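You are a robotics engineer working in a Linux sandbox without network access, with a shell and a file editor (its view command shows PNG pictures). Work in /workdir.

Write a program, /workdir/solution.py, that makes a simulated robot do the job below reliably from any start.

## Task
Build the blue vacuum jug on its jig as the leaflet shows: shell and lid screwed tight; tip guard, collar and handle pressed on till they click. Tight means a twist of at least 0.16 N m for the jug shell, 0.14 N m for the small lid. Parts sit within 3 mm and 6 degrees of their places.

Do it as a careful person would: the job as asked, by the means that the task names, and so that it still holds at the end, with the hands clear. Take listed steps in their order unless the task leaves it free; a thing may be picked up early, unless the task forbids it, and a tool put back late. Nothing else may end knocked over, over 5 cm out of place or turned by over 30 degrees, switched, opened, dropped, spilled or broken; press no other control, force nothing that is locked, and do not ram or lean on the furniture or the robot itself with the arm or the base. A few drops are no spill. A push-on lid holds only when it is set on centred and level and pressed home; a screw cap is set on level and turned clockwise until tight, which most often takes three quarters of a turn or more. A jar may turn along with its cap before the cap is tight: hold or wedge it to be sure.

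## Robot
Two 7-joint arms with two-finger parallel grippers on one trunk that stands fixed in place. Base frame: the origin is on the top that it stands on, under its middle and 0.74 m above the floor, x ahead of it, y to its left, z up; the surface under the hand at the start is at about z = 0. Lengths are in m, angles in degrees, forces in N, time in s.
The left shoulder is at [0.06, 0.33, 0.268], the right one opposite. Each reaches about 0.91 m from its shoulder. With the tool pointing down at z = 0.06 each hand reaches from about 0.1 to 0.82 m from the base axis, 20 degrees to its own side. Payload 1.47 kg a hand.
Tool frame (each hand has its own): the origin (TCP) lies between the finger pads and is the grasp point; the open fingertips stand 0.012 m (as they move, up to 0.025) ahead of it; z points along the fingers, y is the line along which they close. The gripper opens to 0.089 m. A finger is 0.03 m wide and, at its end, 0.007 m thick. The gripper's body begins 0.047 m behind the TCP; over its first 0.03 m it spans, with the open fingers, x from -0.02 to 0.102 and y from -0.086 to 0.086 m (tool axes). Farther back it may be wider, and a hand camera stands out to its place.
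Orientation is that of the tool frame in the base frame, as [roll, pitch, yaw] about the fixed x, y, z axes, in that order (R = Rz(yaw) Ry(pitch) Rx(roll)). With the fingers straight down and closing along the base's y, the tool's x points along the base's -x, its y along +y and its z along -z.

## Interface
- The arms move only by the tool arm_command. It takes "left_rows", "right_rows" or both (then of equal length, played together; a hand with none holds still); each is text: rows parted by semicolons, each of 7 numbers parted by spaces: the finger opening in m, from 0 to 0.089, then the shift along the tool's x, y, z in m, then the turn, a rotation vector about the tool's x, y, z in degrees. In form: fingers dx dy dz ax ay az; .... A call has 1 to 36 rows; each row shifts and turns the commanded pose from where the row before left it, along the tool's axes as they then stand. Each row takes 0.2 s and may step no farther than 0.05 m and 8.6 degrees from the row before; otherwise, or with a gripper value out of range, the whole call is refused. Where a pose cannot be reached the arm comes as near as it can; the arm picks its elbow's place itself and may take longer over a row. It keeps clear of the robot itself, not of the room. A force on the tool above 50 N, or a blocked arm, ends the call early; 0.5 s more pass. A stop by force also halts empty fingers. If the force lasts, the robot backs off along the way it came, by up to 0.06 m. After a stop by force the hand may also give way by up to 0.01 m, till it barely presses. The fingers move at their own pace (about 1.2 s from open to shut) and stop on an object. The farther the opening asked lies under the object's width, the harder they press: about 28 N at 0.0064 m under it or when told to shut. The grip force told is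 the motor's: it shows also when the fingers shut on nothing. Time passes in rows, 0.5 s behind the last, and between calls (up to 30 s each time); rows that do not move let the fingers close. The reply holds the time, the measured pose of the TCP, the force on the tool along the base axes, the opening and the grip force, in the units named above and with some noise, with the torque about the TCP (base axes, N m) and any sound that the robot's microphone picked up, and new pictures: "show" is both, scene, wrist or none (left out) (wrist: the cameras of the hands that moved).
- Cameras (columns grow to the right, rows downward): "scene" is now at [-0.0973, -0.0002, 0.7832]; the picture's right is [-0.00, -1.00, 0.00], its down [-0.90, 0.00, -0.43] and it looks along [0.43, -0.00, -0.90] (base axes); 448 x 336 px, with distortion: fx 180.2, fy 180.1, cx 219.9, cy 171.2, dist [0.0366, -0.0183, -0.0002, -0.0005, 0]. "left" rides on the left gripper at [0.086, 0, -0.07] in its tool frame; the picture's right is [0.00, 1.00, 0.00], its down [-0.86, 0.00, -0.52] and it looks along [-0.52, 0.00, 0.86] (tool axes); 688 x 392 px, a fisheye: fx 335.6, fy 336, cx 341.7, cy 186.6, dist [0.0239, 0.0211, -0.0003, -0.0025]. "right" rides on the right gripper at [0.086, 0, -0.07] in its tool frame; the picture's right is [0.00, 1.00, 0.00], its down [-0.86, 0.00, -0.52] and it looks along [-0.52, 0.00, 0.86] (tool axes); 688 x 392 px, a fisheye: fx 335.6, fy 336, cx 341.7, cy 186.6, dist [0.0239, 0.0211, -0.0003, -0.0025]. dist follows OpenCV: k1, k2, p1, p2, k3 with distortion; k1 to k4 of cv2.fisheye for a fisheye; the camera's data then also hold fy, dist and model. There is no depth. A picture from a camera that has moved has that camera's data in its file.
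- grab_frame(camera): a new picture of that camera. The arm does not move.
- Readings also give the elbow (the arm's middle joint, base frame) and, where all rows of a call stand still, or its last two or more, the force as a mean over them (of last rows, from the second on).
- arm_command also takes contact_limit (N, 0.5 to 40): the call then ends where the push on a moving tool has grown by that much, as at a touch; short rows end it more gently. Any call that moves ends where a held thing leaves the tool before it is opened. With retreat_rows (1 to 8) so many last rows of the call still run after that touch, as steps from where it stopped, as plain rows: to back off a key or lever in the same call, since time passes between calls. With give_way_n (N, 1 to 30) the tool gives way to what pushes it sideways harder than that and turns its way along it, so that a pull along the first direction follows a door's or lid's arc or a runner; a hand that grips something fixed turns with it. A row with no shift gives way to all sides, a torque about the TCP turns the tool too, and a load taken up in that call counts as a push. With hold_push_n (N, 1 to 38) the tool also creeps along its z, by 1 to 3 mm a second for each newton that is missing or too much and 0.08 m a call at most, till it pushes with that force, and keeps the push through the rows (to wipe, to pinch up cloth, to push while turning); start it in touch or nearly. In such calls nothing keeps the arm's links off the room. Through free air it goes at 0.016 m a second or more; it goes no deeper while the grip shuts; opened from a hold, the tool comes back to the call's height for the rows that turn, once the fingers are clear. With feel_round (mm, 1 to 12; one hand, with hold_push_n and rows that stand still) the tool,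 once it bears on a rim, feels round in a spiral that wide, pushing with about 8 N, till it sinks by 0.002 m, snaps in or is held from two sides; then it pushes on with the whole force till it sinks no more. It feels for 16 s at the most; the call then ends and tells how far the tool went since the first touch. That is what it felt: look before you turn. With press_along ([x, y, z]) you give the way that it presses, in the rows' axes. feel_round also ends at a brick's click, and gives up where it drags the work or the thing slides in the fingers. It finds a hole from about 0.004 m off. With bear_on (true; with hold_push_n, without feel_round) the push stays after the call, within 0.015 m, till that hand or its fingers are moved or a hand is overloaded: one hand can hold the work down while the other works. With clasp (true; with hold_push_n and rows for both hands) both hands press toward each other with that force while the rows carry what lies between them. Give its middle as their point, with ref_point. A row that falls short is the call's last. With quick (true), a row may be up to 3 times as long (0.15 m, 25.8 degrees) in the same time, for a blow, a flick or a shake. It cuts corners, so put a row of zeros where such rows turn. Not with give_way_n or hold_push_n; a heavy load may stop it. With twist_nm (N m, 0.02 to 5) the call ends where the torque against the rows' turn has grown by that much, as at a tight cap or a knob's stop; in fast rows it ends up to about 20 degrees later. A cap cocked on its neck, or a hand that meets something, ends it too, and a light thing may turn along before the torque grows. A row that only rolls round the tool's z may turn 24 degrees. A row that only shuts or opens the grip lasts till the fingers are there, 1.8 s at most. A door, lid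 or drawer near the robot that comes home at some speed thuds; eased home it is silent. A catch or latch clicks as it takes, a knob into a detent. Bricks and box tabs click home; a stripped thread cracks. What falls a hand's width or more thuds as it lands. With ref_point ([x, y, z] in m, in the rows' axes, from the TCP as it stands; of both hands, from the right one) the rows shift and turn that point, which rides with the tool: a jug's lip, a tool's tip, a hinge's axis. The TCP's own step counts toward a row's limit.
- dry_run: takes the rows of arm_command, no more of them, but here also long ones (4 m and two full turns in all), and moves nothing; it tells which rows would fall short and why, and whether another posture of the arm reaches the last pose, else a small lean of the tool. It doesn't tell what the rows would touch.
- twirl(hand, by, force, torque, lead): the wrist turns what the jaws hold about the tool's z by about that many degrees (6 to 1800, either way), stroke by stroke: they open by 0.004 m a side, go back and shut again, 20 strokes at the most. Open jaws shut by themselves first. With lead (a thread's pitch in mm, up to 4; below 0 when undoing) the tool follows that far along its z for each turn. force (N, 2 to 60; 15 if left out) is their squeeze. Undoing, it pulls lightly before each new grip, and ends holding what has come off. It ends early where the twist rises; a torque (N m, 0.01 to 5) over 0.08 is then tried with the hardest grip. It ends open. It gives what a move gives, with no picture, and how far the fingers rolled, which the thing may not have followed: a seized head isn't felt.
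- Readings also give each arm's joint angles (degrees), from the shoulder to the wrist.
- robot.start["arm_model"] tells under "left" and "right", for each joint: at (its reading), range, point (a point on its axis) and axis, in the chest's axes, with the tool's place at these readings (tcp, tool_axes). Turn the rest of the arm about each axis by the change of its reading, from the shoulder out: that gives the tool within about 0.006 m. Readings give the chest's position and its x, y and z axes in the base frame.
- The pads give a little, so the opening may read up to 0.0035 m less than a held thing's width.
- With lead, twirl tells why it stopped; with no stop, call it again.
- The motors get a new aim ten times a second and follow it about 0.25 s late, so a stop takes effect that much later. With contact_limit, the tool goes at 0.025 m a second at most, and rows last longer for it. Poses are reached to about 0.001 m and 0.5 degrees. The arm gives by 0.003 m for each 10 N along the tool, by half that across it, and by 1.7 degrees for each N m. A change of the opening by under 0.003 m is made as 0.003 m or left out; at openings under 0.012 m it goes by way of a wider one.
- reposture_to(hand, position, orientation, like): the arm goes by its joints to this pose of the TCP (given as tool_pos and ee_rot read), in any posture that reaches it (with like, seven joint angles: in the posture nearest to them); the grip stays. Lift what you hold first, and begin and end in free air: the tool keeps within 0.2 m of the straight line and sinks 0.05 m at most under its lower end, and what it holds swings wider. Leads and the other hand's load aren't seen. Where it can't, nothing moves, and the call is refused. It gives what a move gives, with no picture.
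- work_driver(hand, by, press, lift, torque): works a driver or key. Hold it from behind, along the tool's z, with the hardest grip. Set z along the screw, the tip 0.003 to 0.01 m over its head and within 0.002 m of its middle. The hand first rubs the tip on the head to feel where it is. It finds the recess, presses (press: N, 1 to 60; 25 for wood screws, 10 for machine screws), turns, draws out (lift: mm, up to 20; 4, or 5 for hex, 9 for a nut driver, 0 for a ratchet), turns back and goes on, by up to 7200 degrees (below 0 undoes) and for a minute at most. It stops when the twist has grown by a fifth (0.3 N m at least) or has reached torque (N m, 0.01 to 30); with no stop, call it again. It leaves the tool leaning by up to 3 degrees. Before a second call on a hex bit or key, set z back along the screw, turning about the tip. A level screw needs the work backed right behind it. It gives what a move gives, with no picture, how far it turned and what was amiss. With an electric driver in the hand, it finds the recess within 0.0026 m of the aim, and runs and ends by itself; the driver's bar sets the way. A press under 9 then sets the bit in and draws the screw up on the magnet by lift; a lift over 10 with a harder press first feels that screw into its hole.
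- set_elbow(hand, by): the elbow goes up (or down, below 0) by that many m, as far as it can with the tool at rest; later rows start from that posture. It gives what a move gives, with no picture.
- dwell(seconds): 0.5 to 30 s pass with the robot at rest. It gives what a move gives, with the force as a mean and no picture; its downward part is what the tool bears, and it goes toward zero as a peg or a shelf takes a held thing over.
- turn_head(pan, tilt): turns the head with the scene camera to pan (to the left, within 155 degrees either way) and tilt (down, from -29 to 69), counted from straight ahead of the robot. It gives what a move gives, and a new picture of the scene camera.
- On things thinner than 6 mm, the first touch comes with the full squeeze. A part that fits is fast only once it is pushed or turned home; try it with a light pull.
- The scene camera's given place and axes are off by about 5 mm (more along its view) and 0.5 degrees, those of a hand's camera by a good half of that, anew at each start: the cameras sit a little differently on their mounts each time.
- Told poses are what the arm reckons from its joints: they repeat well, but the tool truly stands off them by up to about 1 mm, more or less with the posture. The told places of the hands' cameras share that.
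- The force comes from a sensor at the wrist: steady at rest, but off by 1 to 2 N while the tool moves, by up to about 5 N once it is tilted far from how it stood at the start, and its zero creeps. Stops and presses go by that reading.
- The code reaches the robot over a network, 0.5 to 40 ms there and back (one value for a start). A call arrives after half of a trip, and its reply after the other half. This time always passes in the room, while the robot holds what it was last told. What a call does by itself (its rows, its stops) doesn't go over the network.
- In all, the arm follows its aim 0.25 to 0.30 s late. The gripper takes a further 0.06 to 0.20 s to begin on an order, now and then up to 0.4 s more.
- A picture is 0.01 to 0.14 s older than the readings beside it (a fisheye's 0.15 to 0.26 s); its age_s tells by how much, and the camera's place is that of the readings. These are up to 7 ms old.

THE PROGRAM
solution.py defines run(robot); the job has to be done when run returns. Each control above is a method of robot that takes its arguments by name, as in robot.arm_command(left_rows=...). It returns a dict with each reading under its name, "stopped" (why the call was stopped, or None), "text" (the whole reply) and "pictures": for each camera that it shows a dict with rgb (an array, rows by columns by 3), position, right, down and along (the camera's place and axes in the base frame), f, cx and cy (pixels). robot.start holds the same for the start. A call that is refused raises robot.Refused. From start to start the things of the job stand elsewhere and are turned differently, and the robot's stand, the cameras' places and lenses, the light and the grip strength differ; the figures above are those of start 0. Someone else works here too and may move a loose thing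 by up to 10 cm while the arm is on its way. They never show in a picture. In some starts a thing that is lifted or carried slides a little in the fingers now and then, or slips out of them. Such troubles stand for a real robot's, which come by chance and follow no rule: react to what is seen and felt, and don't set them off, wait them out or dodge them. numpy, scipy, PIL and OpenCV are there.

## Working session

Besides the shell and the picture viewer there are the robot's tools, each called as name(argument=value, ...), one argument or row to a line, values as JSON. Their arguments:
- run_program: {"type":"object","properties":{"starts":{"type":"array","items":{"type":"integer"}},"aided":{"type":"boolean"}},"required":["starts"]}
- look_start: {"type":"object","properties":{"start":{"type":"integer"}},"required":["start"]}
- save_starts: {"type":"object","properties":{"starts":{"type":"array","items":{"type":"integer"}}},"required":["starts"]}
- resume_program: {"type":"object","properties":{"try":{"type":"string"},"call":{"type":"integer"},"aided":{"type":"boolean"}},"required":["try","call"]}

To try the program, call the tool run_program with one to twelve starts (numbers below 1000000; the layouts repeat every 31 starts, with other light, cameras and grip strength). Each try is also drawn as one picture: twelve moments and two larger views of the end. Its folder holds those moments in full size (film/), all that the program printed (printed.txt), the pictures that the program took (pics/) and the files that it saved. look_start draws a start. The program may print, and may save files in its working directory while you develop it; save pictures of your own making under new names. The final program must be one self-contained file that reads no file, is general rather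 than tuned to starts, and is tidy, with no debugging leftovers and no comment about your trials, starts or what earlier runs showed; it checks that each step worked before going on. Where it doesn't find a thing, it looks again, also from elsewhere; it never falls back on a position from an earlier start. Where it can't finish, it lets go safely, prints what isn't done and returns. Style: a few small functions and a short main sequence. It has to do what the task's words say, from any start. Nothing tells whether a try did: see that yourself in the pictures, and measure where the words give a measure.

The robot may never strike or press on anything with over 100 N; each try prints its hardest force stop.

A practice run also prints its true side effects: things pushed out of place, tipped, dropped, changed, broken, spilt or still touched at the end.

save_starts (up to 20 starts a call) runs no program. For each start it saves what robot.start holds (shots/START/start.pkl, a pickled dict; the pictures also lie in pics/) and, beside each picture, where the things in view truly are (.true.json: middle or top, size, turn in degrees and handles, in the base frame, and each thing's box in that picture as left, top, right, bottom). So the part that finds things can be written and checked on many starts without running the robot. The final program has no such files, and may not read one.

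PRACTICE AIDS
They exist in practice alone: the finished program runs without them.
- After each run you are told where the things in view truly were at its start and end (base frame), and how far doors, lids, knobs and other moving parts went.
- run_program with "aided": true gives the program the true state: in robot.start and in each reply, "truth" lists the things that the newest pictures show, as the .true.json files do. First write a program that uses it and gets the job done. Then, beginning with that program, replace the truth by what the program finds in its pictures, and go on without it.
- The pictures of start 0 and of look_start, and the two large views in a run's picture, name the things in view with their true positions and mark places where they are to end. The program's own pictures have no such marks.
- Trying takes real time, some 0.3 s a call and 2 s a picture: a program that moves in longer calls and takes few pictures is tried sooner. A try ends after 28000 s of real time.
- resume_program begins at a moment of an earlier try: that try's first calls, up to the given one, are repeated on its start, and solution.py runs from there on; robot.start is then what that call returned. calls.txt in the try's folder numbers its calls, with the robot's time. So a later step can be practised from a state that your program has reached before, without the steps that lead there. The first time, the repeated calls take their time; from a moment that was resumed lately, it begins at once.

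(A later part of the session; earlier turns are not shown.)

```bash
cd /workdir; cat > tab.py <<'E'
import json,glob,pickle,collections
D=collections.defaultdict(dict)
for s in range(32):
    for c in ['scene','left','right']:
        try: j=json.load(open(f'shots/{s}/pics/000_{c}.true.json'))
        except: continue
        for t in j['things']:
            D[t['name']][s]=t
for n in D:
    print(n)
    for s,t in sorted(D[n].items()):
        print('  ',s,{k:v for k,v in t.items() if k not in('name','box')})
E
python3 tab.py | cut -c1-170 | sed "s/'//g; s/centre: //; s/foot_top_z/z/" | head -420
```

```text
small base cap
   0 {[0.16, 0.216, 0.01], size: [0.087, 0.087, 0.02], yaw: -117.0, tilt: 0, z: [0.0, 0.02]}
   1 {[0.163, -0.002, 0.01], size: [0.087, 0.087, 0.02], yaw: 58.0, tilt: 0, z: [0.0, 0.02]}
   2 {[0.156, 0.213, 0.01], size: [0.087, 0.087, 0.02], yaw: 122.0, tilt: 0, z: [0.0, 0.02]}
   3 {[0.08, 0.223, 0.01], size: [0.087, 0.087, 0.02], yaw: -84.0, tilt: 0, z: [0.0, 0.02]}
   4 {[0.131, 0.078, 0.01], size: [0.087, 0.087, 0.02], yaw: 16.0, tilt: 0, z: [0.0, 0.02]}
   5 {[0.271, 0.355, 0.01], size: [0.087, 0.087, 0.02], yaw: 90.0, tilt: 0, z: [0.0, 0.02]}
   6 {[0.357, 0.224, 0.01], size: [0.087, 0.087, 0.02], yaw: 176.0, tilt: 0, z: [0.0, 0.02]}
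   7 {[0.404, 0.291, 0.01], size: [0.087, 0.087, 0.02], yaw: -161.0, tilt: 0, z: [0.0, 0.02]}
   8 {[0.369, -0.106, 0.01], size: [0.087, 0.087, 0.02], yaw: 72.0, tilt: 0, z: [0.0, 0.02]}
   9 {[0.102, 0.198, 0.01], size: [0.087, 0.087, 0.02], yaw: 130.0, tilt: 0, z: [0.0, 0.02]}
   10 {[0.238, 0.295, 0.01], size: [0.087, 0.087, 0.02], yaw: 16.0, tilt: 0, z: [0.0, 0.02]}
   11 {[0.073, 0.159, 0.01], size: [0.087, 0.087, 0.02], yaw: 158.0, tilt: 0, z: [0.0, 0.02]}
   12 {[0.104, 0.165, 0.01], size: [0.087, 0.087, 0.02], yaw: -27.0, tilt: 0, z: [0.0, 0.02]}
   13 {[0.219, 0.377, 0.01], size: [0.087, 0.087, 0.02], yaw: -154.0, tilt: 0, z: [0.0, 0.02]}
   14 {[0.324, 0.287, 0.01], size: [0.087, 0.087, 0.02], yaw: -95.0, tilt: 0, z: [0.0, 0.02]}
   15 {[0.219, 0.322, 0.01], size: [0.087, 0.087, 0.02], yaw: -1.0, tilt: 0, z: [0.0, 0.02]}
   16 {[0.123, 0.197, 0.01], size: [0.087, 0.087, 0.02], yaw: -125.0, tilt: 0, z: [0.0, 0.02]}
   17 {[0.066, 0.193, 0.01], size: [0.087, 0.087, 0.02], yaw: 128.0, tilt: 0, z: [0.0, 0.02]}
   18 {[0.086, 0.114, 0.01], size: [0.087, 0.087, 0.02], yaw: -66.0, tilt: 0, z: [0.0, 0.02]}
   19 {[0.252, 0.073, 0.01], size: [0.087, 0.087, 0.02], yaw: 5.0, tilt: 0, z: [0.0, 0.02]}
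   20 {[0.419, 0.516, 0.01], size: [0.087, 0.087, 0.02], yaw: 102.0, tilt: 0, z: [0.0, 0.02]}
   21 {[0.252, 0.292, 0.01], size: [0.087, 0.087, 0.02], yaw: 51.0, tilt: 0, z: [0.0, 0.02]}
   22 {[0.383, 0.045, 0.01], size: [0.087, 0.087, 0.02], yaw: 6.0, tilt: 0, z: [0.0, 0.02]}
   23 {[0.205, 0.259, 0.01], size: [0.087, 0.087, 0.02], yaw: -157.0, tilt: 0, z: [0.0, 0.02]}
   24 {[0.125, 0.197, 0.01], size: [0.087, 0.087, 0.02], yaw: -49.0, tilt: 0, z: [0.0, 0.02]}
   25 {[0.14, 0.008, 0.01], size: [0.087, 0.087, 0.02], yaw: 47.0, tilt: 0, z: [0.0, 0.02]}
   26 {[0.095, 0.125, 0.01], size: [0.087, 0.087, 0.02], yaw: -117.0, tilt: 0, z: [0.0, 0.02]}
   27 {[0.198, 0.053, 0.01], size: [0.087, 0.087, 0.02], yaw: 107.0, tilt: 0, z: [0.0, 0.02]}
   28 {[0.117, -0.037, 0.01], size: [0.087, 0.087, 0.02], yaw: -170.0, tilt: 0, z: [0.0, 0.02]}
   29 {[0.141, 0.021, 0.01], size: [0.087, 0.087, 0.02], yaw: -76.0, tilt: 0, z: [0.0, 0.02]}
   30 {[0.087, 0.091, 0.01], size: [0.087, 0.087, 0.02], yaw: -180.0, tilt: 0, z: [0.0, 0.02]}
   31 {[0.16, 0.216, 0.01], size: [0.087, 0.087, 0.02], yaw: -117.0, tilt: 0, z: [0.0, 0.02]}
rubber cushion
   0 {[0.395, -0.102, 0.006], size: [0.036, 0.036, 0.012], yaw: -141.0, tilt: 0, z: [0.0, 0.012]}
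   1 {[0.286, 0.254, 0.006], size: [0.036, 0.036, 0.012], yaw: 0.0, tilt: 0, z: [0.0, 0.012]}
   2 {[0.232, 0.354, 0.006], size: [0.036, 0.036, 0.012], yaw: 27.0, tilt: 0, z: [0.0, 0.012]}
   3 {[0.197, 0.48, 0.006], size: [0.036, 0.036, 0.012], yaw: -112.0, tilt: 0, z: [0.0, 0.012]}
   4 {[0.587, 0.367, 0.006], size: [0.036, 0.036, 0.012], yaw: -42.0, tilt: 0, z: [0.0, 0.012]}
   5 {[0.179, 0.428, 0.006], size: [0.036, 0.036, 0.012], yaw: 152.0, tilt: 0, z: [0.0, 0.012]}
   6 {[0.122, 0.202, 0.006], size: [0.036, 0.036, 0.012], yaw: -57.0, tilt: 0, z: [0.0, 0.012]}
   7 {[0.159, 0.312, 0.006], size: [0.036, 0.036, 0.012], yaw: -138.0, tilt: 0, z: [0.0, 0.012]}
   8 {[0.162, 0.303, 0.006], size: [0.036, 0.036, 0.012], yaw: -57.0, tilt: 0, z: [0.0, 0.012]}
   9 {[0.223, 0.258, 0.006], size: [0.036, 0.036, 0.012], yaw: -60.0, tilt: 0, z: [0.0, 0.012]}
   10 {[0.393, 0.15, 0.006], size: [0.036, 0.036, 0.012], yaw: 26.0, tilt: 0, z: [0.0, 0.012]}
   11 {[0.235, 0.263, 0.006], size: [0.036, 0.036, 0.012], yaw: 147.0, tilt: 0, z: [0.0, 0.012]}
   12 {[0.294, 0.458, 0.006], size: [0.036, 0.036, 0.012], yaw: -148.0, tilt: 0, z: [0.0, 0.012]}
   13 {[0.374, -0.073, 0.006], size: [0.036, 0.036, 0.012], yaw: 129.0, tilt: 0, z: [0.0, 0.012]}
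   14 {[0.164, 0.473, 0.006], size: [0.036, 0.036, 0.012], yaw: 32.0, tilt: 0, z: [0.0, 0.012]}
   15 {[0.29, 0.221, 0.006], size: [0.036, 0.036, 0.012], yaw: -66.0, tilt: 0, z: [0.0, 0.012]}
   16 {[0.544, 0.259, 0.006], size: [0.036, 0.036, 0.012], yaw: 118.0, tilt: 0, z: [0.0, 0.012]}
   17 {[0.195, 0.381, 0.006], size: [0.036, 0.036, 0.012], yaw: 57.0, tilt: 0, z: [0.0, 0.012]}
   18 {[0.416, 0.105, 0.006], size: [0.036, 0.036, 0.012], yaw: -23.0, tilt: 0, z: [0.0, 0.012]}
   19 {[0.486, 0.224, 0.006], size: [0.036, 0.036, 0.012], yaw: 19.0, tilt: 0, z: [0.0, 0.012]}
   20 {[0.285, 0.578, 0.006], size: [0.036, 0.036, 0.012], yaw: 25.0, tilt: 0, z: [0.0, 0.012]}
   21 {[0.431, 0.109, 0.006], size: [0.036, 0.036, 0.012], yaw: -125.0, tilt: 0, z: [0.0, 0.012]}
   22 {[0.33, -0.203, 0.006], size: [0.036, 0.036, 0.012], yaw: 36.0, tilt: 0, z: [0.0, 0.012]}
   23 {[0.399, 0.476, 0.006], size: [0.036, 0.036, 0.012], yaw: -155.0, tilt: 0, z: [0.0, 0.012]}
   24 {[0.265, 0.346, 0.006], size: [0.036, 0.036, 0.012], yaw: -64.0, tilt: 0, z: [0.0, 0.012]}
   25 {[0.33, 0.249, 0.006], size: [0.036, 0.036, 0.012], yaw: 158.0, tilt: 0, z: [0.0, 0.012]}
   26 {[0.176, 0.354, 0.006], size: [0.036, 0.036, 0.012], yaw: -30.0, tilt: 0, z: [0.0, 0.012]}
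   27 {[0.5, 0.165, 0.006], size: [0.036, 0.036, 0.012], yaw: -131.0, tilt: 0, z: [0.0, 0.012]}
   28 {[0.405, 0.07, 0.006], size: [0.036, 0.036, 0.012], yaw: 83.0, tilt: 0, z: [0.0, 0.012]}
   29 {[0.195, 0.373, 0.006], size: [0.036, 0.036, 0.012], yaw: -171.0, tilt: 0, z: [0.0, 0.012]}
   30 {[0.201, 0.27, 0.006], size: [0.036, 0.036, 0.012], yaw: 27.0, tilt: 0, z: [0.0, 0.012]}
   31 {[0.395, -0.102, 0.006], size: [0.036, 0.036, 0.012], yaw: -141.0, tilt: 0, z: [0.0, 0.012]}
glass liner
   0 {[0.225, 0.063, 0.068], size: [0.07, 0.07, 0.136], yaw: -109.0, tilt: 0, z: [0.0, 0.136]}
   1 {[0.398, 0.279, 0.068], size: [0.07, 0.07, 0.136], yaw: 47.0, tilt: 0, z: [0.0, 0.136]}
   2 {[0.356, 0.448, 0.068], size: [0.07, 0.07, 0.136], yaw: -151.0, tilt: 0, z: [0.0, 0.136]}
   3 {[0.167, 0.405, 0.068], size: [0.07, 0.07, 0.136], yaw: 179.0, tilt: 0, z: [0.0, 0.136]}
   4 {[0.281, 0.297, 0.068], size: [0.07, 0.07, 0.136], yaw: -161.0, tilt: 0, z: [0.0, 0.136]}
   5 {[0.333, 0.591, 0.068], size: [0.07, 0.07, 0.136], yaw: -101.0, tilt: 0, z: [0.0, 0.136]}
   6 {[0.216, 0.276, 0.068], size: [0.07, 0.07, 0.136], yaw: -113.0, tilt: 0, z: [0.0, 0.136]}
   7 {[0.473, 0.459, 0.068], size: [0.07, 0.07, 0.136], yaw: -152.0, tilt: 0, z: [0.0, 0.136]}
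   8 {[0.485, 0.311, 0.068], size: [0.07, 0.07, 0.136], yaw: -117.0, tilt: 0, z: [0.0, 0.136]}
   9 {[0.569, 0.309, 0.068], size: [0.07, 0.07, 0.136], yaw: 79.0, tilt: 0, z: [0.0, 0.136]}
   10 {[0.372, 0.257, 0.068], size: [0.07, 0.07, 0.136], yaw: -63.0, tilt: 0, z: [0.0, 0.136]}
   11 {[0.245, 0.494, 0.068], size: [0.07, 0.07, 0.136], yaw: -90.0, tilt: 0, z: [0.0, 0.136]}
   12 {[0.416, 0.199, 0.068], size: [0.07, 0.07, 0.136], yaw: -130.0, tilt: 0, z: [0.0, 0.136]}
   13 {[0.405, 0.28, 0.072], size: [0.07, 0.07, 0.136], yaw: -90.0, tilt: 0, z: [0.005, 0.14]}
   14 {[0.413, 0.488, 0.068], size: [0.07, 0.07, 0.136], yaw: -117.0, tilt: 0, z: [0.0, 0.136]}
   15 {[0.04, 0.176, 0.068], size: [0.07, 0.07, 0.136], yaw: -148.0, tilt: 0, z: [0.0, 0.136]}
   16 {[0.45, 0.437, 0.068], size: [0.07, 0.07, 0.136], yaw: -162.0, tilt: 0, z: [0.0, 0.136]}
   17 {[0.355, 0.657, 0.068], size: [0.07, 0.07, 0.136], yaw: 49.0, tilt: 0, z: [0.0, 0.136]}
   18 {[0.405, 0.38, 0.072], size: [0.07, 0.07, 0.136], yaw: -90.0, tilt: 0, z: [0.005, 0.14]}
   19 {[0.141, 0.181, 0.068], size: [0.07, 0.07, 0.136], yaw: 121.0, tilt: 0, z: [0.0, 0.136]}
   20 {[0.314, 0.457, 0.068], size: [0.07, 0.07, 0.136], yaw: -5.0, tilt: 0, z: [0.0, 0.136]}
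   21 {[0.405, 0.38, 0.072], size: [0.07, 0.07, 0.136], yaw: -90.0, tilt: 0, z: [0.005, 0.14]}
   22 {[0.31, 0.341, 0.068], size: [0.07, 0.07, 0.136], yaw: -23.0, tilt: 0, z: [0.0, 0.136]}
   23 {[0.405, 0.38, 0.072], size: [0.07, 0.07, 0.136], yaw: -90.0, tilt: 0, z: [0.005, 0.14]}
   24 {[0.486, 0.422, 0.068], size: [0.07, 0.07, 0.136], yaw: 45.0, tilt: 0, z: [0.0, 0.136]}
   25 {[0.141, 0.165, 0.068], size: [0.07, 0.07, 0.136], yaw: -117.0, tilt: 0, z: [0.0, 0.136]}
   26 {[0.405, 0.28, 0.072], size: [0.07, 0.07, 0.136], yaw: -90.0, tilt: 0, z: [0.005, 0.14]}
   27 {[0.367, 0.392, 0.068], size: [0.07, 0.07, 0.136], yaw: -155.0, tilt: 0, z: [0.0, 0.136]}
   28 {[0.316, 0.103, 0.068], size: [0.07, 0.07, 0.136], yaw: 160.0, tilt: 0, z: [0.0, 0.136]}
   29 {[0.47, 0.324, 0.068], size: [0.07, 0.07, 0.136], yaw: 14.0, tilt: 0, z: [0.0, 0.136]}
   30 {[0.375, -0.01, 0.044], size: [0.07, 0.07, 0.136], yaw: 102.0, tilt: 75, z: [-0.022, 0.109]}
   31 {[0.225, 0.063, 0.068], size: [0.07, 0.07, 0.136], yaw: -109.0, tilt: 0, z: [0.0, 0.136]}
neck gasket
   0 {[0.329, 0.274, 0.006], size: [0.044, 0.044, 0.011], yaw: 102.0, tilt: 0, z: [0.0, 0.011]}
   1 {[0.221, 0.381, 0.006], size: [0.044, 0.044, 0.011], yaw: -89.0, tilt: 0, z: [0.0, 0.011]}
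   2 {[0.358, 0.022, 0.006], size: [0.044, 0.044, 0.011], yaw: 89.0, tilt: 0, z: [0.0, 0.011]}
   3 {[0.282, 0.255, 0.006], size: [0.044, 0.044, 0.011], yaw: 69.0, tilt: 0, z: [0.0, 0.011]}
   4 {[0.33, 0.384, 0.006], size: [0.044, 0.044, 0.011], yaw: -86.0, tilt: 0, z: [0.0, 0.011]}
   5 {[0.106, 0.45, 0.006], size: [0.044, 0.044, 0.011], yaw: -148.0, tilt: 0, z: [0.0, 0.011]}
   6 {[0.178, 0.408, 0.006], size: [0.044, 0.044, 0.011], yaw: -147.0, tilt: 0, z: [0.0, 0.011]}
   7 {[0.181, 0.435, 0.006], size: [0.044, 0.044, 0.011], yaw: 108.0, tilt: 0, z: [0.0, 0.011]}
   8 {[0.402, 0.184, 0.006], size: [0.044, 0.044, 0.011], yaw: -55.0, tilt: 0, z: [0.0, 0.011]}
   9 {[0.219, 0.163, 0.006], size: [0.044, 0.044, 0.011], yaw: -162.0, tilt: 0, z: [0.0, 0.011]}
   10 {[0.5, 0.351, 0.006], size: [0.044, 0.044, 0.011], yaw: -120.0, tilt: 0, z: [0.0, 0.011]}
   11 {[0.276, 0.163, 0.006], size: [0.044, 0.044, 0.011], yaw: -11.0, tilt: 0, z: [0.0, 0.011]}
   12 {[0.196, 0.376, 0.006], size: [0.044, 0.044, 0.011], yaw: -170.0, tilt: 0, z: [0.0, 0.011]}
   13 {[0.345, 0.382, 0.006], size: [0.044, 0.044, 0.011], yaw: 75.0, tilt: 0, z: [0.0, 0.011]}
   14 {[0.291, 0.561, 0.006], size: [0.044, 0.044, 0.011], yaw: 89.0, tilt: 0, z: [0.0, 0.011]}
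   15 {[0.485, 0.433, 0.006], size: [0.044, 0.044, 0.011], yaw: -70.0, tilt: 0, z: [0.0, 0.011]}
   16 {[0.22, 0.474, 0.006], size: [0.044, 0.044, 0.011], yaw: 101.0, tilt: 0, z: [0.0, 0.011]}
   17 {[0.539, 0.454, 0.006], size: [0.044, 0.044, 0.011], yaw: 103.0, tilt: 0, z: [0.0, 0.011]}
   18 {[0.324, 0.45, 0.006], size: [0.044, 0.044, 0.011], yaw: -154.0, tilt: 0, z: [0.0, 0.011]}
   19 {[0.41, 0.267, 0.006], size: [0.044, 0.044, 0.011], yaw: 7.0, tilt: 0, z: [0.0, 0.011]}
   20 {[0.222, 0.343, 0.006], size: [0.044, 0.044, 0.011], yaw: 35.0, tilt: 0, z: [0.0, 0.011]}
   21 {[0.239, 0.398, 0.006], size: [0.044, 0.044, 0.011], yaw: 20.0, tilt: 0, z: [0.0, 0.011]}
   22 {[0.512, 0.184, 0.006], size: [0.044, 0.044, 0.011], yaw: 98.0, tilt: 0, z: [0.0, 0.011]}
   23 {[0.4, 0.212, 0.006], size: [0.044, 0.044, 0.011], yaw: 100.0, tilt: 0, z: [0.0, 0.011]}
   24 {[0.239, 0.496, 0.006], size: [0.044, 0.044, 0.011], yaw: -129.0, tilt: 0, z: [0.0, 0.011]}
   25 {[0.526, 0.219, 0.006], size: [0.044, 0.044, 0.011], yaw: 48.0, tilt: 0, z: [0.0, 0.011]}
   26 {[0.28, 0.372, 0.006], size: [0.044, 0.044, 0.011], yaw: -160.0, tilt: 0, z: [0.0, 0.011]}
   27 {[0.332, 0.15, 0.006], size: [0.044, 0.044, 0.011], yaw: -158.0, tilt: 0, z: [0.0, 0.011]}
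   28 {[0.301, 0.191, 0.006], size: [0.044, 0.044, 0.011], yaw: -106.0, tilt: 0, z: [0.0, 0.011]}
   29 {[0.172, 0.153, 0.006], size: [0.044, 0.044, 0.011], yaw: 4.0, tilt: 0, z: [0.0, 0.011]}
   30 {[0.266, 0.384, 0.006], size: [0.044, 0.044, 0.011], yaw: 33.0, tilt: 0, z: [0.0, 0.011]}
   31 {[0.329, 0.274, 0.006], size: [0.044, 0.044, 0.011], yaw: 102.0, tilt: 0, z: [0.0, 0.011]}
trim ring
   0 {[0.103, -0.168, 0.002], size: [0.061, 0.061, 0.005], yaw: -49.0, tilt: 0, z: [0.0, 0.005]}
   1 {[0.083, 0.211, 0.002], size: [0.061, 0.061, 0.005], yaw: -74.0, tilt: 0, z: [0.0, 0.005]}
   2 {[0.199, -0.096, 0.002], size: [0.061, 0.061, 0.005], yaw: -42.0, tilt: 0, z: [0.0, 0.005]}
   3 {[0.137, 0.004, 0.002], size: [0.061, 0.061, 0.005], yaw: 45.0, tilt: 0, z: [0.0, 0.005]}
   4 {[0.346, -0.421, 0.002], size: [0.061, 0.061, 0.005], yaw: -159.0, tilt: 0, z: [0.0, 0.005]}
   5 {[0.318, -0.178, 0.002], size: [0.061, 0.061, 0.005], yaw: 105.0, tilt: 0, z: [0.0, 0.005]}
   6 {[0.095, -0.074, 0.002], size: [0.061, 0.061, 0.005], yaw: -51.0, tilt: 0, z: [0.0, 0.005]}
   7 {[0.503, -0.206, 0.002], size: [0.061, 0.061, 0.005], yaw: 125.0, tilt: 0, z: [0.0, 0.005]}
   8 {[0.245, -0.168, 0.002], size: [0.061, 0.061, 0.005], yaw: -58.0, tilt: 0, z: [0.0, 0.005]}
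   9 {[0.427, -0.102, 0.002], size: [0.061, 0.061, 0.005], yaw: -85.0, tilt: 0, z: [0.0, 0.005]}
   10 {[0.321, -0.223, 0.002], size: [0.061, 0.061, 0.005], yaw: 0.0, tilt: 0, z: [0.0, 0.005]}
   11 {[0.323, -0.208, 0.002], size: [0.061, 0.061, 0.005], yaw: -167.0, tilt: 0, z: [0.0, 0.005]}
   12 {[0.284, 0.0, 0.002], size: [0.061, 0.061, 0.005], yaw: -47.0, tilt: 0, z: [0.0, 0.005]}
   13 {[0.128, 0.052, 0.002], size: [0.061, 0.061, 0.005], yaw: 159.0, tilt: 0, z: [0.0, 0.005]}
   14 {[0.347, -0.375, 0.002], size: [0.061, 0.061, 0.005], yaw: 138.0, tilt: 0, z: [0.0, 0.005]}
   15 {[0.426, -0.266, 0.002], size: [0.061, 0.061, 0.005], yaw: -31.0, tilt: 0, z: [0.0, 0.005]}
   16 {[0.334, -0.128, 0.002], size: [0.061, 0.061, 0.005], yaw: 5.0, tilt: 0, z: [0.0, 0.005]}
   17 {[0.381, 0.04, 0.002], size: [0.061, 0.061, 0.005], yaw: -54.0, tilt: 0, z: [0.0, 0.005]}
   18 {[0.408, -0.242, 0.002], size: [0.061, 0.061, 0.005], yaw: -106.0, tilt: 0, z: [0.0, 0.005]}
   19 {[0.132, 0.011, 0.002], size: [0.061, 0.061, 0.005], yaw: -1.0, tilt: 0, z: [0.0, 0.005]}
   20 {[0.297, -0.217, 0.002], size: [0.061, 0.061, 0.005], yaw: -27.0, tilt: 0, z: [0.0, 0.005]}
   21 {[0.091, -0.187, 0.002], size: [0.061, 0.061, 0.005], yaw: -130.0, tilt: 0, z: [0.0, 0.005]}
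   22 {[0.135, 0.009, 0.002], size: [0.061, 0.061, 0.005], yaw: -107.0, tilt: 0, z: [0.0, 0.005]}
   23 {[0.214, -0.008, 0.002], size: [0.061, 0.061, 0.005], yaw: 166.0, tilt: 0, z: [0.0, 0.005]}
   24 {[0.549, -0.272, 0.002], size: [0.061, 0.061, 0.005], yaw: 138.0, tilt: 0, z: [0.0, 0.005]}
   25 {[0.14, -0.15, 0.002], size: [0.061, 0.061, 0.005], yaw: -24.0, tilt: 0, z: [0.0, 0.005]}
   26 {[0.125, -0.051, 0.002], size: [0.061, 0.061, 0.005], yaw: -100.0, tilt: 0, z: [0.0, 0.005]}
   27 {[0.223, -0.291, 0.002], size: [0.061, 0.061, 0.005], yaw: -35.0, tilt: 0, z: [0.0, 0.005]}
   28 {[0.388, -0.225, 0.002], size: [0.061, 0.061, 0.005], yaw: 157.0, tilt: 0, z: [0.0, 0.005]}
< truncated lines 163-239 >
...3], size: [0.088, 0.088, 0.136], yaw: 37.0, tilt: 94, z: [-0.011, 0.096]}
   8 {[0.204, 0.224, 0.043], size: [0.088, 0.088, 0.136], yaw: 94.0, tilt: 94, z: [-0.024, 0.109]}
   9 {[0.354, 0.103, 0.043], size: [0.088, 0.088, 0.136], yaw: -143.0, tilt: 94, z: [-0.022, 0.108]}
   10 {[0.244, 0.475, 0.043], size: [0.088, 0.088, 0.136], yaw: 68.0, tilt: 94, z: [-0.024, 0.109]}
   11 {[0.419, 0.103, 0.043], size: [0.088, 0.088, 0.136], yaw: 5.0, tilt: 94, z: [-0.024, 0.109]}
   12 {[0.418, 0.339, 0.043], size: [0.088, 0.088, 0.136], yaw: -31.0, tilt: 94, z: [-0.01, 0.095]}
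   13 {[0.396, 0.129, 0.043], size: [0.088, 0.088, 0.136], yaw: -13.0, tilt: 94, z: [-0.018, 0.103]}
   14 {[0.418, 0.104, 0.043], size: [0.088, 0.088, 0.136], yaw: 28.0, tilt: 94, z: [-0.012, 0.097]}
   15 {[0.362, 0.12, 0.043], size: [0.088, 0.088, 0.136], yaw: 150.0, tilt: 94, z: [-0.01, 0.095]}
   16 {[0.412, 0.122, 0.042], size: [0.088, 0.088, 0.136], yaw: -31.0, tilt: 94, z: [-0.024, 0.109]}
   17 {[0.458, 0.315, 0.042], size: [0.088, 0.088, 0.136], yaw: 7.0, tilt: 94, z: [-0.024, 0.109]}
   18 {[0.399, 0.247, 0.043], size: [0.088, 0.088, 0.136], yaw: -2.0, tilt: 94, z: [-0.024, 0.109]}
   19 {[0.403, 0.095, 0.042], size: [0.088, 0.088, 0.136], yaw: 67.0, tilt: 94, z: [-0.022, 0.107]}
   20 {[0.381, 0.294, 0.042], size: [0.088, 0.088, 0.136], yaw: 66.0, tilt: 94, z: [-0.015, 0.098]}
   21 {[0.439, 0.576, 0.043], size: [0.088, 0.088, 0.136], yaw: 76.0, tilt: 94, z: [-0.023, 0.109]}
   22 {[0.142, 0.142, 0.043], size: [0.088, 0.088, 0.136], yaw: -162.0, tilt: 94, z: [-0.018, 0.103]}
   23 {[0.439, 0.069, 0.042], size: [0.088, 0.088, 0.136], yaw: 37.0, tilt: 94, z: [-0.024, 0.107]}
   24 {[0.333, 0.141, 0.043], size: [0.088, 0.088, 0.136], yaw: -123.0, tilt: 94, z: [-0.024, 0.109]}
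   25 {[0.308, 0.055, 0.043], size: [0.088, 0.088, 0.136], yaw: -139.0, tilt: 94, z: [-0.024, 0.109]}
   26 {[0.332, 0.153, 0.068], size: [0.088, 0.088, 0.136], yaw: -115.0, tilt: 0, z: [0.0, 0.136]}
   27 {[0.423, -0.003, 0.043], size: [0.088, 0.088, 0.136], yaw: 9.0, tilt: 94, z: [-0.023, 0.108]}
   28 {[0.095, 0.173, 0.043], size: [0.088, 0.088, 0.136], yaw: 171.0, tilt: 94, z: [-0.012, 0.097]}
   29 {[0.403, 0.154, 0.043], size: [0.088, 0.088, 0.136], yaw: -14.0, tilt: 94, z: [-0.017, 0.102]}
   30 {[0.315, 0.146, 0.043], size: [0.088, 0.088, 0.136], yaw: -169.0, tilt: 94, z: [-0.01, 0.095]}
   31 {[0.393, 0.097, 0.043], size: [0.088, 0.088, 0.136], yaw: 67.0, tilt: 94, z: [-0.022, 0.107]}
spout collar
   0 {[0.326, -0.294, 0.018], size: [0.086, 0.06, 0.035], yaw: 28.0, tilt: 0, z: [0.0, 0.035]}
   1 {[0.155, -0.128, 0.018], size: [0.086, 0.06, 0.035], yaw: 179.0, tilt: 0, z: [0.0, 0.035]}
   2 {[0.322, -0.13, 0.018], size: [0.086, 0.06, 0.035], yaw: -133.0, tilt: 0, z: [0.0, 0.035]}
   3 {[0.266, -0.031, 0.018], size: [0.086, 0.06, 0.035], yaw: 14.0, tilt: 0, z: [0.0, 0.035]}
   4 {[0.384, 0.001, 0.018], size: [0.086, 0.06, 0.035], yaw: 55.0, tilt: 0, z: [0.0, 0.035]}
   5 {[0.411, 0.069, 0.018], size: [0.086, 0.06, 0.035], yaw: 97.0, tilt: 0, z: [0.0, 0.035]}
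   6 {[0.254, -0.131, 0.018], size: [0.086, 0.06, 0.035], yaw: -135.0, tilt: 0, z: [0.0, 0.035]}
   7 {[0.342, -0.039, 0.018], size: [0.086, 0.06, 0.035], yaw: 5.0, tilt: 0, z: [0.0, 0.035]}
   8 {[0.273, -0.297, 0.018], size: [0.086, 0.06, 0.035], yaw: -71.0, tilt: 0, z: [0.0, 0.035]}
   9 {[0.21, -0.403, 0.018], size: [0.086, 0.06, 0.035], yaw: 124.0, tilt: 0, z: [0.0, 0.035]}
   10 {[0.375, -0.051, 0.018], size: [0.086, 0.06, 0.035], yaw: -170.0, tilt: 0, z: [0.0, 0.035]}
   11 {[0.224, -0.32, 0.018], size: [0.086, 0.06, 0.035], yaw: -86.0, tilt: 0, z: [0.0, 0.035]}
   12 {[0.388, 0.056, 0.018], size: [0.086, 0.06, 0.035], yaw: 176.0, tilt: 0, z: [0.0, 0.035]}
   13 {[0.288, -0.137, 0.018], size: [0.086, 0.06, 0.035], yaw: 1.0, tilt: 0, z: [0.0, 0.035]}
   14 {[0.303, -0.059, 0.018], size: [0.086, 0.06, 0.035], yaw: -126.0, tilt: 0, z: [0.0, 0.035]}
   15 {[0.299, -0.071, 0.018], size: [0.086, 0.06, 0.035], yaw: 76.0, tilt: 0, z: [0.0, 0.035]}
   16 {[0.245, -0.308, 0.018], size: [0.086, 0.06, 0.035], yaw: -81.0, tilt: 0, z: [0.0, 0.035]}
   17 {[0.491, -0.188, 0.018], size: [0.086, 0.06, 0.035], yaw: -26.0, tilt: 0, z: [0.0, 0.035]}
   18 {[0.324, -0.05, 0.018], size: [0.086, 0.06, 0.035], yaw: -115.0, tilt: 0, z: [0.0, 0.035]}
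   19 {[0.395, -0.224, 0.018], size: [0.086, 0.06, 0.035], yaw: -126.0, tilt: 0, z: [0.0, 0.035]}
   20 {[0.406, 0.021, 0.018], size: [0.086, 0.06, 0.035], yaw: 128.0, tilt: 0, z: [0.0, 0.035]}
   21 {[0.372, -0.27, 0.018], size: [0.086, 0.06, 0.035], yaw: -164.0, tilt: 0, z: [0.0, 0.035]}
   22 {[0.217, -0.258, 0.018], size: [0.086, 0.06, 0.035], yaw: 26.0, tilt: 0, z: [0.0, 0.035]}
   23 {[0.349, -0.287, 0.018], size: [0.086, 0.06, 0.035], yaw: 152.0, tilt: 0, z: [0.0, 0.035]}
   24 {[0.415, 0.005, 0.018], size: [0.086, 0.06, 0.035], yaw: -81.0, tilt: 0, z: [0.0, 0.035]}
   25 {[0.34, -0.214, 0.018], size: [0.086, 0.06, 0.035], yaw: 24.0, tilt: 0, z: [0.0, 0.035]}
   26 {[0.416, -0.13, 0.018], size: [0.086, 0.06, 0.035], yaw: -127.0, tilt: 0, z: [0.0, 0.035]}
   27 {[0.399, -0.155, 0.018], size: [0.086, 0.06, 0.035], yaw: 82.0, tilt: 0, z: [0.0, 0.035]}
   28 {[0.416, -0.097, 0.018], size: [0.086, 0.06, 0.035], yaw: -64.0, tilt: 0, z: [0.0, 0.035]}
   29 {[0.362, -0.127, 0.018], size: [0.086, 0.06, 0.035], yaw: -113.0, tilt: 0, z: [0.0, 0.035]}
   30 {[0.274, -0.209, 0.018], size: [0.086, 0.06, 0.035], yaw: 84.0, tilt: 0, z: [0.0, 0.035]}
   31 {[0.326, -0.294, 0.018], size: [0.086, 0.06, 0.035], yaw: 28.0, tilt: 0, z: [0.0, 0.035]}
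jug handle
   0 {[0.415, -0.351, 0.064], size: [0.054, 0.015, 0.099], yaw: 90.0, tilt: 0, z: [0.015, 0.114]}
   1 {[0.415, -0.151, 0.064], size: [0.054, 0.015, 0.099], yaw: 90.0, tilt: 0, z: [0.015, 0.114]}
   2 {[0.365, -0.251, 0.064], size: [0.054, 0.015, 0.099], yaw: 90.0, tilt: 0, z: [0.015, 0.114]}
   3 {[0.365, -0.151, 0.064], size: [0.054, 0.015, 0.099], yaw: 90.0, tilt: 0, z: [0.015, 0.114]}
   4 {[0.415, -0.251, 0.064], size: [0.054, 0.015, 0.099], yaw: 90.0, tilt: 0, z: [0.015, 0.114]}
   5 {[0.415, -0.051, 0.064], size: [0.054, 0.015, 0.099], yaw: 90.0, tilt: 0, z: [0.015, 0.114]}
   6 {[0.365, -0.201, 0.064], size: [0.054, 0.015, 0.099], yaw: 90.0, tilt: 0, z: [0.015, 0.114]}
   7 {[0.415, -0.151, 0.064], size: [0.054, 0.015, 0.099], yaw: 90.0, tilt: 0, z: [0.015, 0.114]}
   8 {[0.415, -0.251, 0.064], size: [0.054, 0.015, 0.099], yaw: 90.0, tilt: 0, z: [0.015, 0.114]}
   9 {[0.415, -0.251, 0.064], size: [0.054, 0.015, 0.099], yaw: 90.0, tilt: 0, z: [0.015, 0.114]}
   10 {[0.415, -0.201, 0.064], size: [0.054, 0.015, 0.099], yaw: 90.0, tilt: 0, z: [0.015, 0.114]}
   11 {[0.415, -0.251, 0.064], size: [0.054, 0.015, 0.099], yaw: 90.0, tilt: 0, z: [0.015, 0.114]}
   12 {[0.415, -0.101, 0.064], size: [0.054, 0.015, 0.099], yaw: 90.0, tilt: 0, z: [0.015, 0.114]}
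   13 {[0.415, -0.251, 0.064], size: [0.054, 0.015, 0.099], yaw: 90.0, tilt: 0, z: [0.015, 0.114]}
   14 {[0.415, -0.151, 0.064], size: [0.054, 0.015, 0.099], yaw: 90.0, tilt: 0, z: [0.015, 0.114]}
   15 {[0.365, -0.201, 0.064], size: [0.054, 0.015, 0.099], yaw: 90.0, tilt: 0, z: [0.015, 0.114]}
   16 {[0.415, -0.251, 0.064], size: [0.054, 0.015, 0.099], yaw: 90.0, tilt: 0, z: [0.015, 0.114]}
   17 {[0.415, -0.101, 0.064], size: [0.054, 0.015, 0.099], yaw: 90.0, tilt: 0, z: [0.015, 0.114]}
   18 {[0.415, -0.151, 0.064], size: [0.054, 0.015, 0.099], yaw: 90.0, tilt: 0, z: [0.015, 0.114]}
   19 {[0.415, -0.351, 0.064], size: [0.054, 0.015, 0.099], yaw: 90.0, tilt: 0, z: [0.015, 0.114]}
   20 {[0.415, -0.151, 0.064], size: [0.054, 0.015, 0.099], yaw: 90.0, tilt: 0, z: [0.015, 0.114]}
   21 {[0.415, -0.151, 0.064], size: [0.054, 0.015, 0.099], yaw: 90.0, tilt: 0, z: [0.015, 0.114]}
   22 {[0.415, -0.351, 0.064], size: [0.054, 0.015, 0.099], yaw: 90.0, tilt: 0, z: [0.015, 0.114]}
   23 {[0.415, -0.151, 0.064], size: [0.054, 0.015, 0.099], yaw: 90.0, tilt: 0, z: [0.015, 0.114]}
   24 {[0.415, -0.251, 0.064], size: [0.054, 0.015, 0.099], yaw: 90.0, tilt: 0, z: [0.015, 0.114]}
   25 {[0.415, -0.351, 0.064], size: [0.054, 0.015, 0.099], yaw: 90.0, tilt: 0, z: [0.015, 0.114]}
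   26 {[0.415, -0.251, 0.064], size: [0.054, 0.015, 0.099], yaw: 90.0, tilt: 0, z: [0.015, 0.114]}
   27 {[0.415, -0.351, 0.064], size: [0.054, 0.015, 0.099], yaw: 90.0, tilt: 0, z: [0.015, 0.114]}
   28 {[0.415, -0.351, 0.064], size: [0.054, 0.015, 0.099], yaw: 90.0, tilt: 0, z: [0.015, 0.114]}
   29 {[0.415, -0.251, 0.064], size: [0.054, 0.015, 0.099], yaw: 90.0, tilt: 0, z: [0.015, 0.114]}
   30 {[0.365, -0.301, 0.064], size: [0.054, 0.015, 0.099], yaw: 90.0, tilt: 0, z: [0.015, 0.114]}
   31 {[0.415, -0.351, 0.064], size: [0.054, 0.015, 0.099], yaw: 90.0, tilt: 0, z: [0.015, 0.114]}
small lid
   0 {[0.364, -0.434, 0.016], size: [0.073, 0.059, 0.032], yaw: 177.0, tilt: 0, z: [0.0, 0.032]}
   1 {[0.398, -0.268, 0.016], size: [0.073, 0.059, 0.032], yaw: -138.0, tilt: 0, z: [0.0, 0.032]}
   2 {[0.213, -0.346, 0.016], size: [0.073, 0.059, 0.032], yaw: -66.0, tilt: 0, z: [0.0, 0.032]}
   3 {[0.379, -0.291, 0.016], size: [0.073, 0.059, 0.032], yaw: 162.0, tilt: 0, z: [0.0, 0.032]}
   4 {[0.26, -0.114, 0.016], size: [0.073, 0.059, 0.032], yaw: -123.0, tilt: 0, z: [0.0, 0.032]}
   5 {[0.324, -0.057, 0.016], size: [0.073, 0.059, 0.032], yaw: -3.0, tilt: 0, z: [0.0, 0.032]}
   6 {[0.138, -0.183, 0.016], size: [0.073, 0.059, 0.032], yaw: -53.0, tilt: 0, z: [0.0, 0.032]}
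   7 {[0.257, -0.297, 0.016], size: [0.073, 0.059, 0.032], yaw: -172.0, tilt: 0, z: [0.0, 0.032]}
   8 {[0.496, -0.39, 0.016], size: [0.073, 0.059, 0.032], yaw: 126.0, tilt: 0, z: [0.0, 0.032]}
   9 {[0.193, -0.187, 0.016], size: [0.073, 0.059, 0.032], yaw: 77.0, tilt: 0, z: [0.0, 0.032]}
   10 {[0.256, -0.118, 0.016], size: [0.073, 0.059, 0.032], yaw: 135.0, tilt: 0, z: [0.0, 0.032]}
   11 {[0.407, -0.384, 0.016], size: [0.073, 0.059, 0.032], yaw: -35.0, tilt: 0, z: [0.0, 0.032]}
   12 {[0.408, -0.199, 0.016], size: [0.073, 0.059, 0.032], yaw: -133.0, tilt: 0, z: [0.0, 0.032]}
   13 {[0.229, -0.301, 0.016], size: [0.073, 0.059, 0.032], yaw: 43.0, tilt: 0, z: [0.0, 0.032]}
   14 {[0.12, -0.205, 0.016], size: [0.073, 0.059, 0.032], yaw: 28.0, tilt: 0, z: [0.0, 0.032]}
   15 {[0.397, -0.371, 0.016], size: [0.073, 0.059, 0.032], yaw: -5.0, tilt: 0, z: [0.0, 0.032]}
   16 {[0.453, -0.368, 0.016], size: [0.073, 0.059, 0.032], yaw: 89.0, tilt: 0, z: [0.0, 0.032]}
   17 {[0.322, -0.119, 0.016], size: [0.073, 0.059, 0.032], yaw: 10.0, tilt: 0, z: [0.0, 0.032]}
   18 {[0.268, -0.27, 0.016], size: [0.073, 0.059, 0.032], yaw: 128.0, tilt: 0, z: [0.0, 0.032]}
   19 {[0.224, -0.289, 0.016], size: [0.073, 0.059, 0.032], yaw: 11.0, tilt: 0, z: [0.0, 0.032]}
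   20 {[0.43, -0.271, 0.016], size: [0.073, 0.059, 0.032], yaw: 55.0, tilt: 0, z: [0.0, 0.032]}
   21 {[0.14, 0.106, 0.016], size: [0.073, 0.059, 0.032], yaw: -95.0, tilt: 0, z: [0.0, 0.032]}
   22 {[0.343, -0.41, 0.016], size: [0.073, 0.059, 0.032], yaw: -162.0, tilt: 0, z: [0.0, 0.032]}
   23 {[0.175, -0.233, 0.016], size: [0.073, 0.059, 0.032], yaw: -56.0, tilt: 0, z: [0.0, 0.032]}
   24 {[0.34, -0.334, 0.016], size: [0.073, 0.059, 0.032], yaw: -117.0, tilt: 0, z: [0.0, 0.032]}
   25 {[0.415, -0.484, 0.016], size: [0.073, 0.059, 0.032], yaw: -143.0, tilt: 0, z: [0.0, 0.032]}
   26 {[0.235, -0.145, 0.016], size: [0.073, 0.059, 0.032], yaw: 105.0, tilt: 0, z: [0.0, 0.032]}
   27 {[0.26, -0.411, 0.016], size: [0.073, 0.059, 0.032], yaw: 1.0, tilt: 0, z: [0.0, 0.032]}
   28 {[0.307, -0.459, 0.016], size: [0.073, 0.059, 0.032], yaw: 5.0, tilt: 0, z: [0.0, 0.032]}
   29 {[0.178, -0.132, 0.016], size: [0.073, 0.059, 0.032], yaw: -116.0, tilt: 0, z: [0.0, 0.032]}
   30 {[0.265, -0.323, 0.016], size: [0.073, 0.059, 0.032], yaw: 153.0, tilt: 0, z: [0.0, 0.032]}
   31 {[0.364, -0.434, 0.016], size: [0.073, 0.059, 0.032], yaw: 177.0, tilt: 0, z: [0.0, 0.032]}
leaflet
   0 {[0.584, -0.09, 0.133], size: [0.42, 0.193, 0.265], yaw: -90.0, tilt: 0, z: [0.0, 0.265]}
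   1 {[0.584, 0.11, 0.133], size: [0.42, 0.193, 0.265], yaw: -90.0, tilt: 0, z: [0.0, 0.265]}
   2 {[0.534, 0.01, 0.133], size: [0.42, 0.193, 0.265], yaw: -90.0, tilt: 0, z: [0.0, 0.265]}
   3 {[0.534, 0.132, 0.133], size: [0.42, 0.193, 0.265], yaw: -90.0, tilt: 0, z: [0.0, 0.265]}
   4 {[0.551, 0.098, 0.133], size: [0.42, 0.193, 0.265], yaw: -91.0, tilt: 0, z: [0.0, 0.265]}
   5 {[0.584, 0.21, 0.133], size: [0.42, 0.193, 0.265], yaw: -90.0, tilt: 0, z: [0.0, 0.265]}
   6 {[0.534, 0.06, 0.133], size: [0.42, 0.193, 0.265], yaw: -90.0, tilt: 0, z: [0.0, 0.265]}
   7 {[0.584, 0.11, 0.133], size: [0.42, 0.193, 0.265], yaw: -90.0, tilt: 0, z: [0.0, 0.265]}
   8 {[0.566, 0.015, 0.133], size: [0.42, 0.193, 0.265], yaw: -89.0, tilt: 0, z: [0.0, 0.265]}
   9 {[0.585, -0.013, 0.133], size: [0.42, 0.193, 0.265], yaw: -90.0, tilt: 0, z: [0.0, 0.265]}
   10 {[0.58, 0.054, 0.133], size: [0.42, 0.193, 0.265], yaw: -91.0, tilt: 0, z: [0.0, 0.265]}
   11 {[0.581, -0.052, 0.133], size: [0.42, 0.193, 0.265], yaw: -88.0, tilt: 0, z: [0.0, 0.265]}
   12 {[0.584, 0.16, 0.133], size: [0.42, 0.193, 0.265], yaw: -90.0, tilt: 0, z: [0.0, 0.265]}
   13 {[0.584, 0.01, 0.133], size: [0.42, 0.193, 0.265], yaw: -90.0, tilt: 0, z: [0.0, 0.265]}
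   14 {[0.584, 0.11, 0.133], size: [0.42, 0.193, 0.265], yaw: -90.0, tilt: 0, z: [0.0, 0.265]}
   15 {[0.534, 0.06, 0.133], size: [0.42, 0.193, 0.265], yaw: -90.0, tilt: 0, z: [0.0, 0.265]}
   16 {[0.561, -0.024, 0.133], size: [0.42, 0.193, 0.265], yaw: -91.0, tilt: 0, z: [0.0, 0.265]}
   17 {[0.584, 0.16, 0.133], size: [0.42, 0.193, 0.265], yaw: -90.0, tilt: 0, z: [0.0, 0.265]}
   18 {[0.569, 0.12, 0.133], size: [0.42, 0.193, 0.265], yaw: -90.0, tilt: 0, z: [0.0, 0.265]}
   19 {[0.584, -0.09, 0.133], size: [0.42, 0.193, 0.265], yaw: -90.0, tilt: 0, z: [0.0, 0.265]}
   20 {[0.584, 0.11, 0.133], size: [0.42, 0.193, 0.265], yaw: -90.0, tilt: 0, z: [0.0, 0.265]}
   21 {[0.584, 0.11, 0.133], size: [0.42, 0.193, 0.265], yaw: -90.0, tilt: 0, z: [0.0, 0.265]}
   22 {[0.584, -0.09, 0.133], size: [0.42, 0.193, 0.265], yaw: -90.0, tilt: 0, z: [0.0, 0.265]}
   23 {[0.584, 0.11, 0.133], size: [0.42, 0.193, 0.265], yaw: -90.0, tilt: 0, z: [0.0, 0.265]}
   24 {[0.574, 0.058, 0.133], size: [0.42, 0.193, 0.265], yaw: -92.0, tilt: 0, z: [0.0, 0.265]}
   25 {[0.584, -0.09, 0.133], size: [0.42, 0.193, 0.265], yaw: -90.0, tilt: 0, z: [0.0, 0.265]}
   26 {[0.584, 0.035, 0.133], size: [0.42, 0.193, 0.265], yaw: -90.0, tilt: 0, z: [0.0, 0.265]}
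   27 {[0.584, -0.09, 0.133], size: [0.42, 0.193, 0.265], yaw: -90.0, tilt: 0, z: [0.0, 0.265]}
   28 {[0.584, -0.09, 0.133], size: [0.42, 0.193, 0.265], yaw: -90.0, tilt: 0, z: [0.0, 0.265]}
   29 {[0.584, 0.01, 0.133], size: [0.42, 0.193, 0.265], yaw: -90.0, tilt: 0, z: [0.0, 0.265]}
   30 {[0.52, -0.007, 0.133], size: [0.42, 0.193, 0.265], yaw: -92.0, tilt: 0, z: [0.0, 0.265]}
   31 {[0.584, -0.09, 0.133], size: [0.42, 0.193, 0.265], yaw: -90.0, tilt: 0, z: [0.0, 0.265]}
```

```bash
cd /workdir; cat > tab2.py <<'E'
import json,glob,pickle,collections
D=collections.defaultdict(dict)
for s in range(31):
    for c in ['scene','left','right']:
        try: j=json.load(open(f'shots/{s}/pics/000_{c}.true.json'))
        except: continue
        for t in j['things']:
            D[t['name']][s]=t
print(list(D))
for n in ['short strainer','tip guard','jug shell']:
    print(n, ' '.join(f"{s}:({t['centre'][0]},{t['centre'][1]},{t['centre'][2]},t{t['tilt']})" for s,t in sorted(D[n].items())))
for n in D: print(n,len(D[n]),set(t['tilt'] for t in D[n].values()))
E
python3 tab2.py
python3 - <<'E'
import cv2,numpy as np
ims=[]
for s in range(12):
    im=cv2.imread(f'/workdir/shots/{s}/pics/000_scene.png')
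    c=im[50:250,100:350]
    c=cv2.resize(c,None,fx=2,fy=2,interpolation=cv2.INTER_CUBIC)
    cv2.putText(c,str(s),(5,25),0,1,(0,255,0),2)
    ims.append(c)
cv2.imwrite('/workdir/m1.png',np.vstack([np.hstack(ims[i*4:i*4+4]) for i in range(3)]))
E
```

```text
['small base cap', 'rubber cushion', 'glass liner', 'neck gasket', 'trim ring', 'short strainer', 'tip guard', 'jug shell', 'spout collar', 'jug handle', 'small lid', 'leaflet']
short strainer 0:(0.126,-0.071,0.021,t0) 1:(0.365,-0.067,0.021,t0) 2:(0.105,-0.142,0.021,t0) 3:(0.288,-0.186,0.021,t0) 4:(0.351,-0.102,0.021,t0) 5:(0.15,-0.013,0.021,t0) 6:(0.101,0.064,0.021,t0) 7:(0.169,-0.111,0.021,t0) 8:(0.189,-0.011,0.021,t0) 9:(0.154,-0.038,0.021,t0) 10:(0.067,-0.079,0.021,t0) 11:(0.417,-0.112,0.021,t0) 12:(0.252,-0.15,0.021,t0) 13:(0.416,-0.374,0.021,t0) 14:(0.167,0.203,0.021,t0) 15:(0.142,-0.136,0.021,t0) 16:(0.1,-0.029,0.021,t0) 17:(0.421,0.175,0.021,t0) 18:(0.354,0.109,0.021,t0) 19:(0.156,-0.098,0.021,t0) 20:(0.408,0.122,0.021,t0) 21:(0.255,-0.007,0.021,t0) 22:(0.443,-0.252,0.021,t0) 23:(0.142,-0.093,0.021,t0) 24:(0.313,-0.181,0.021,t0) 25:(0.185,-0.371,0.021,t0) 26:(0.137,-0.207,0.021,t0) 27:(0.156,-0.121,0.021,t0) 28:(0.222,-0.23,0.021,t0) 29:(0.399,-0.028,0.021,t0) 30:(0.502,-0.27,0.021,t0)
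tip guard 0:(0.19,-0.008,0.006,t0) 1:(0.258,0.305,0.006,t0) 2:(0.412,0.342,0.006,t0) 3:(0.383,0.201,0.006,t0) 4:(0.162,0.239,0.006,t0) 5:(0.265,0.471,0.006,t0) 6:(0.395,0.09,0.006,t0) 7:(0.296,0.434,0.006,t0) 8:(0.323,0.163,0.006,t0) 9:(0.169,0.023,0.006,t0) 10:(0.379,0.051,0.006,t0) 11:(0.135,-0.05,0.006,t0) 12:(0.235,0.541,0.006,t0) 13:(0.485,0.292,0.006,t0) 14:(0.442,0.233,0.006,t0) 16:(0.325,0.311,0.006,t0) 17:(0.311,0.318,0.006,t0) 18:(0.199,0.191,0.006,t0) 19:(0.377,-0.036,0.006,t0) 20:(0.225,0.225,0.006,t0) 21:(0.35,0.249,0.006,t0) 22:(0.456,0.118,0.006,t0) 23:(0.338,0.263,0.006,t0) 24:(0.164,0.004,0.006,t0) 25:(0.409,-0.033,0.006,t0) 26:(0.421,0.127,0.006,t0) 27:(0.159,0.205,0.006,t0) 28:(0.212,0.012,0.006,t0) 29:(0.234,0.241,0.006,t0) 30:(0.424,0.392,0.006,t0)
jug shell 0:(0.393,0.097,0.043,t94) 1:(0.431,0.091,0.042,t93) 2:(0.302,0.2,0.043,t94) 3:(0.342,0.116,0.045,t89) 4:(0.363,0.152,0.068,t0) 5:(0.405,0.274,0.043,t94) 6:(0.467,0.409,0.043,t94) 7:(0.411,0.127,0.043,t94) 8:(0.204,0.224,0.043,t94) 9:(0.354,0.103,0.043,t94) 10:(0.244,0.475,0.043,t94) 11:(0.419,0.103,0.043,t94) 12:(0.418,0.339,0.043,t94) 13:(0.396,0.129,0.043,t94) 14:(0.418,0.104,0.043,t94) 15:(0.362,0.12,0.043,t94) 16:(0.412,0.122,0.042,t94) 17:(0.458,0.315,0.042,t94) 18:(0.399,0.247,0.043,t94) 19:(0.403,0.095,0.042,t94) 20:(0.381,0.294,0.042,t94) 21:(0.439,0.576,0.043,t94) 22:(0.142,0.142,0.043,t94) 23:(0.439,0.069,0.042,t94) 24:(0.333,0.141,0.043,t94) 25:(0.308,0.055,0.043,t94) 26:(0.332,0.153,0.068,t0) 27:(0.423,-0.003,0.043,t94) 28:(0.095,0.173,0.043,t94) 29:(0.403,0.154,0.043,t94) 30:(0.315,0.146,0.043,t94)
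small base cap 31 {0}
rubber cushion 31 {0}
glass liner 31 {0, 75}
neck gasket 31 {0}
trim ring 31 {0}
short strainer 31 {0}
tip guard 30 {0}
jug shell 31 {0, 89, 93, 94}
spout collar 31 {0}
jug handle 31 {0}
small lid 31 {0}
leaflet 31 {0}
```

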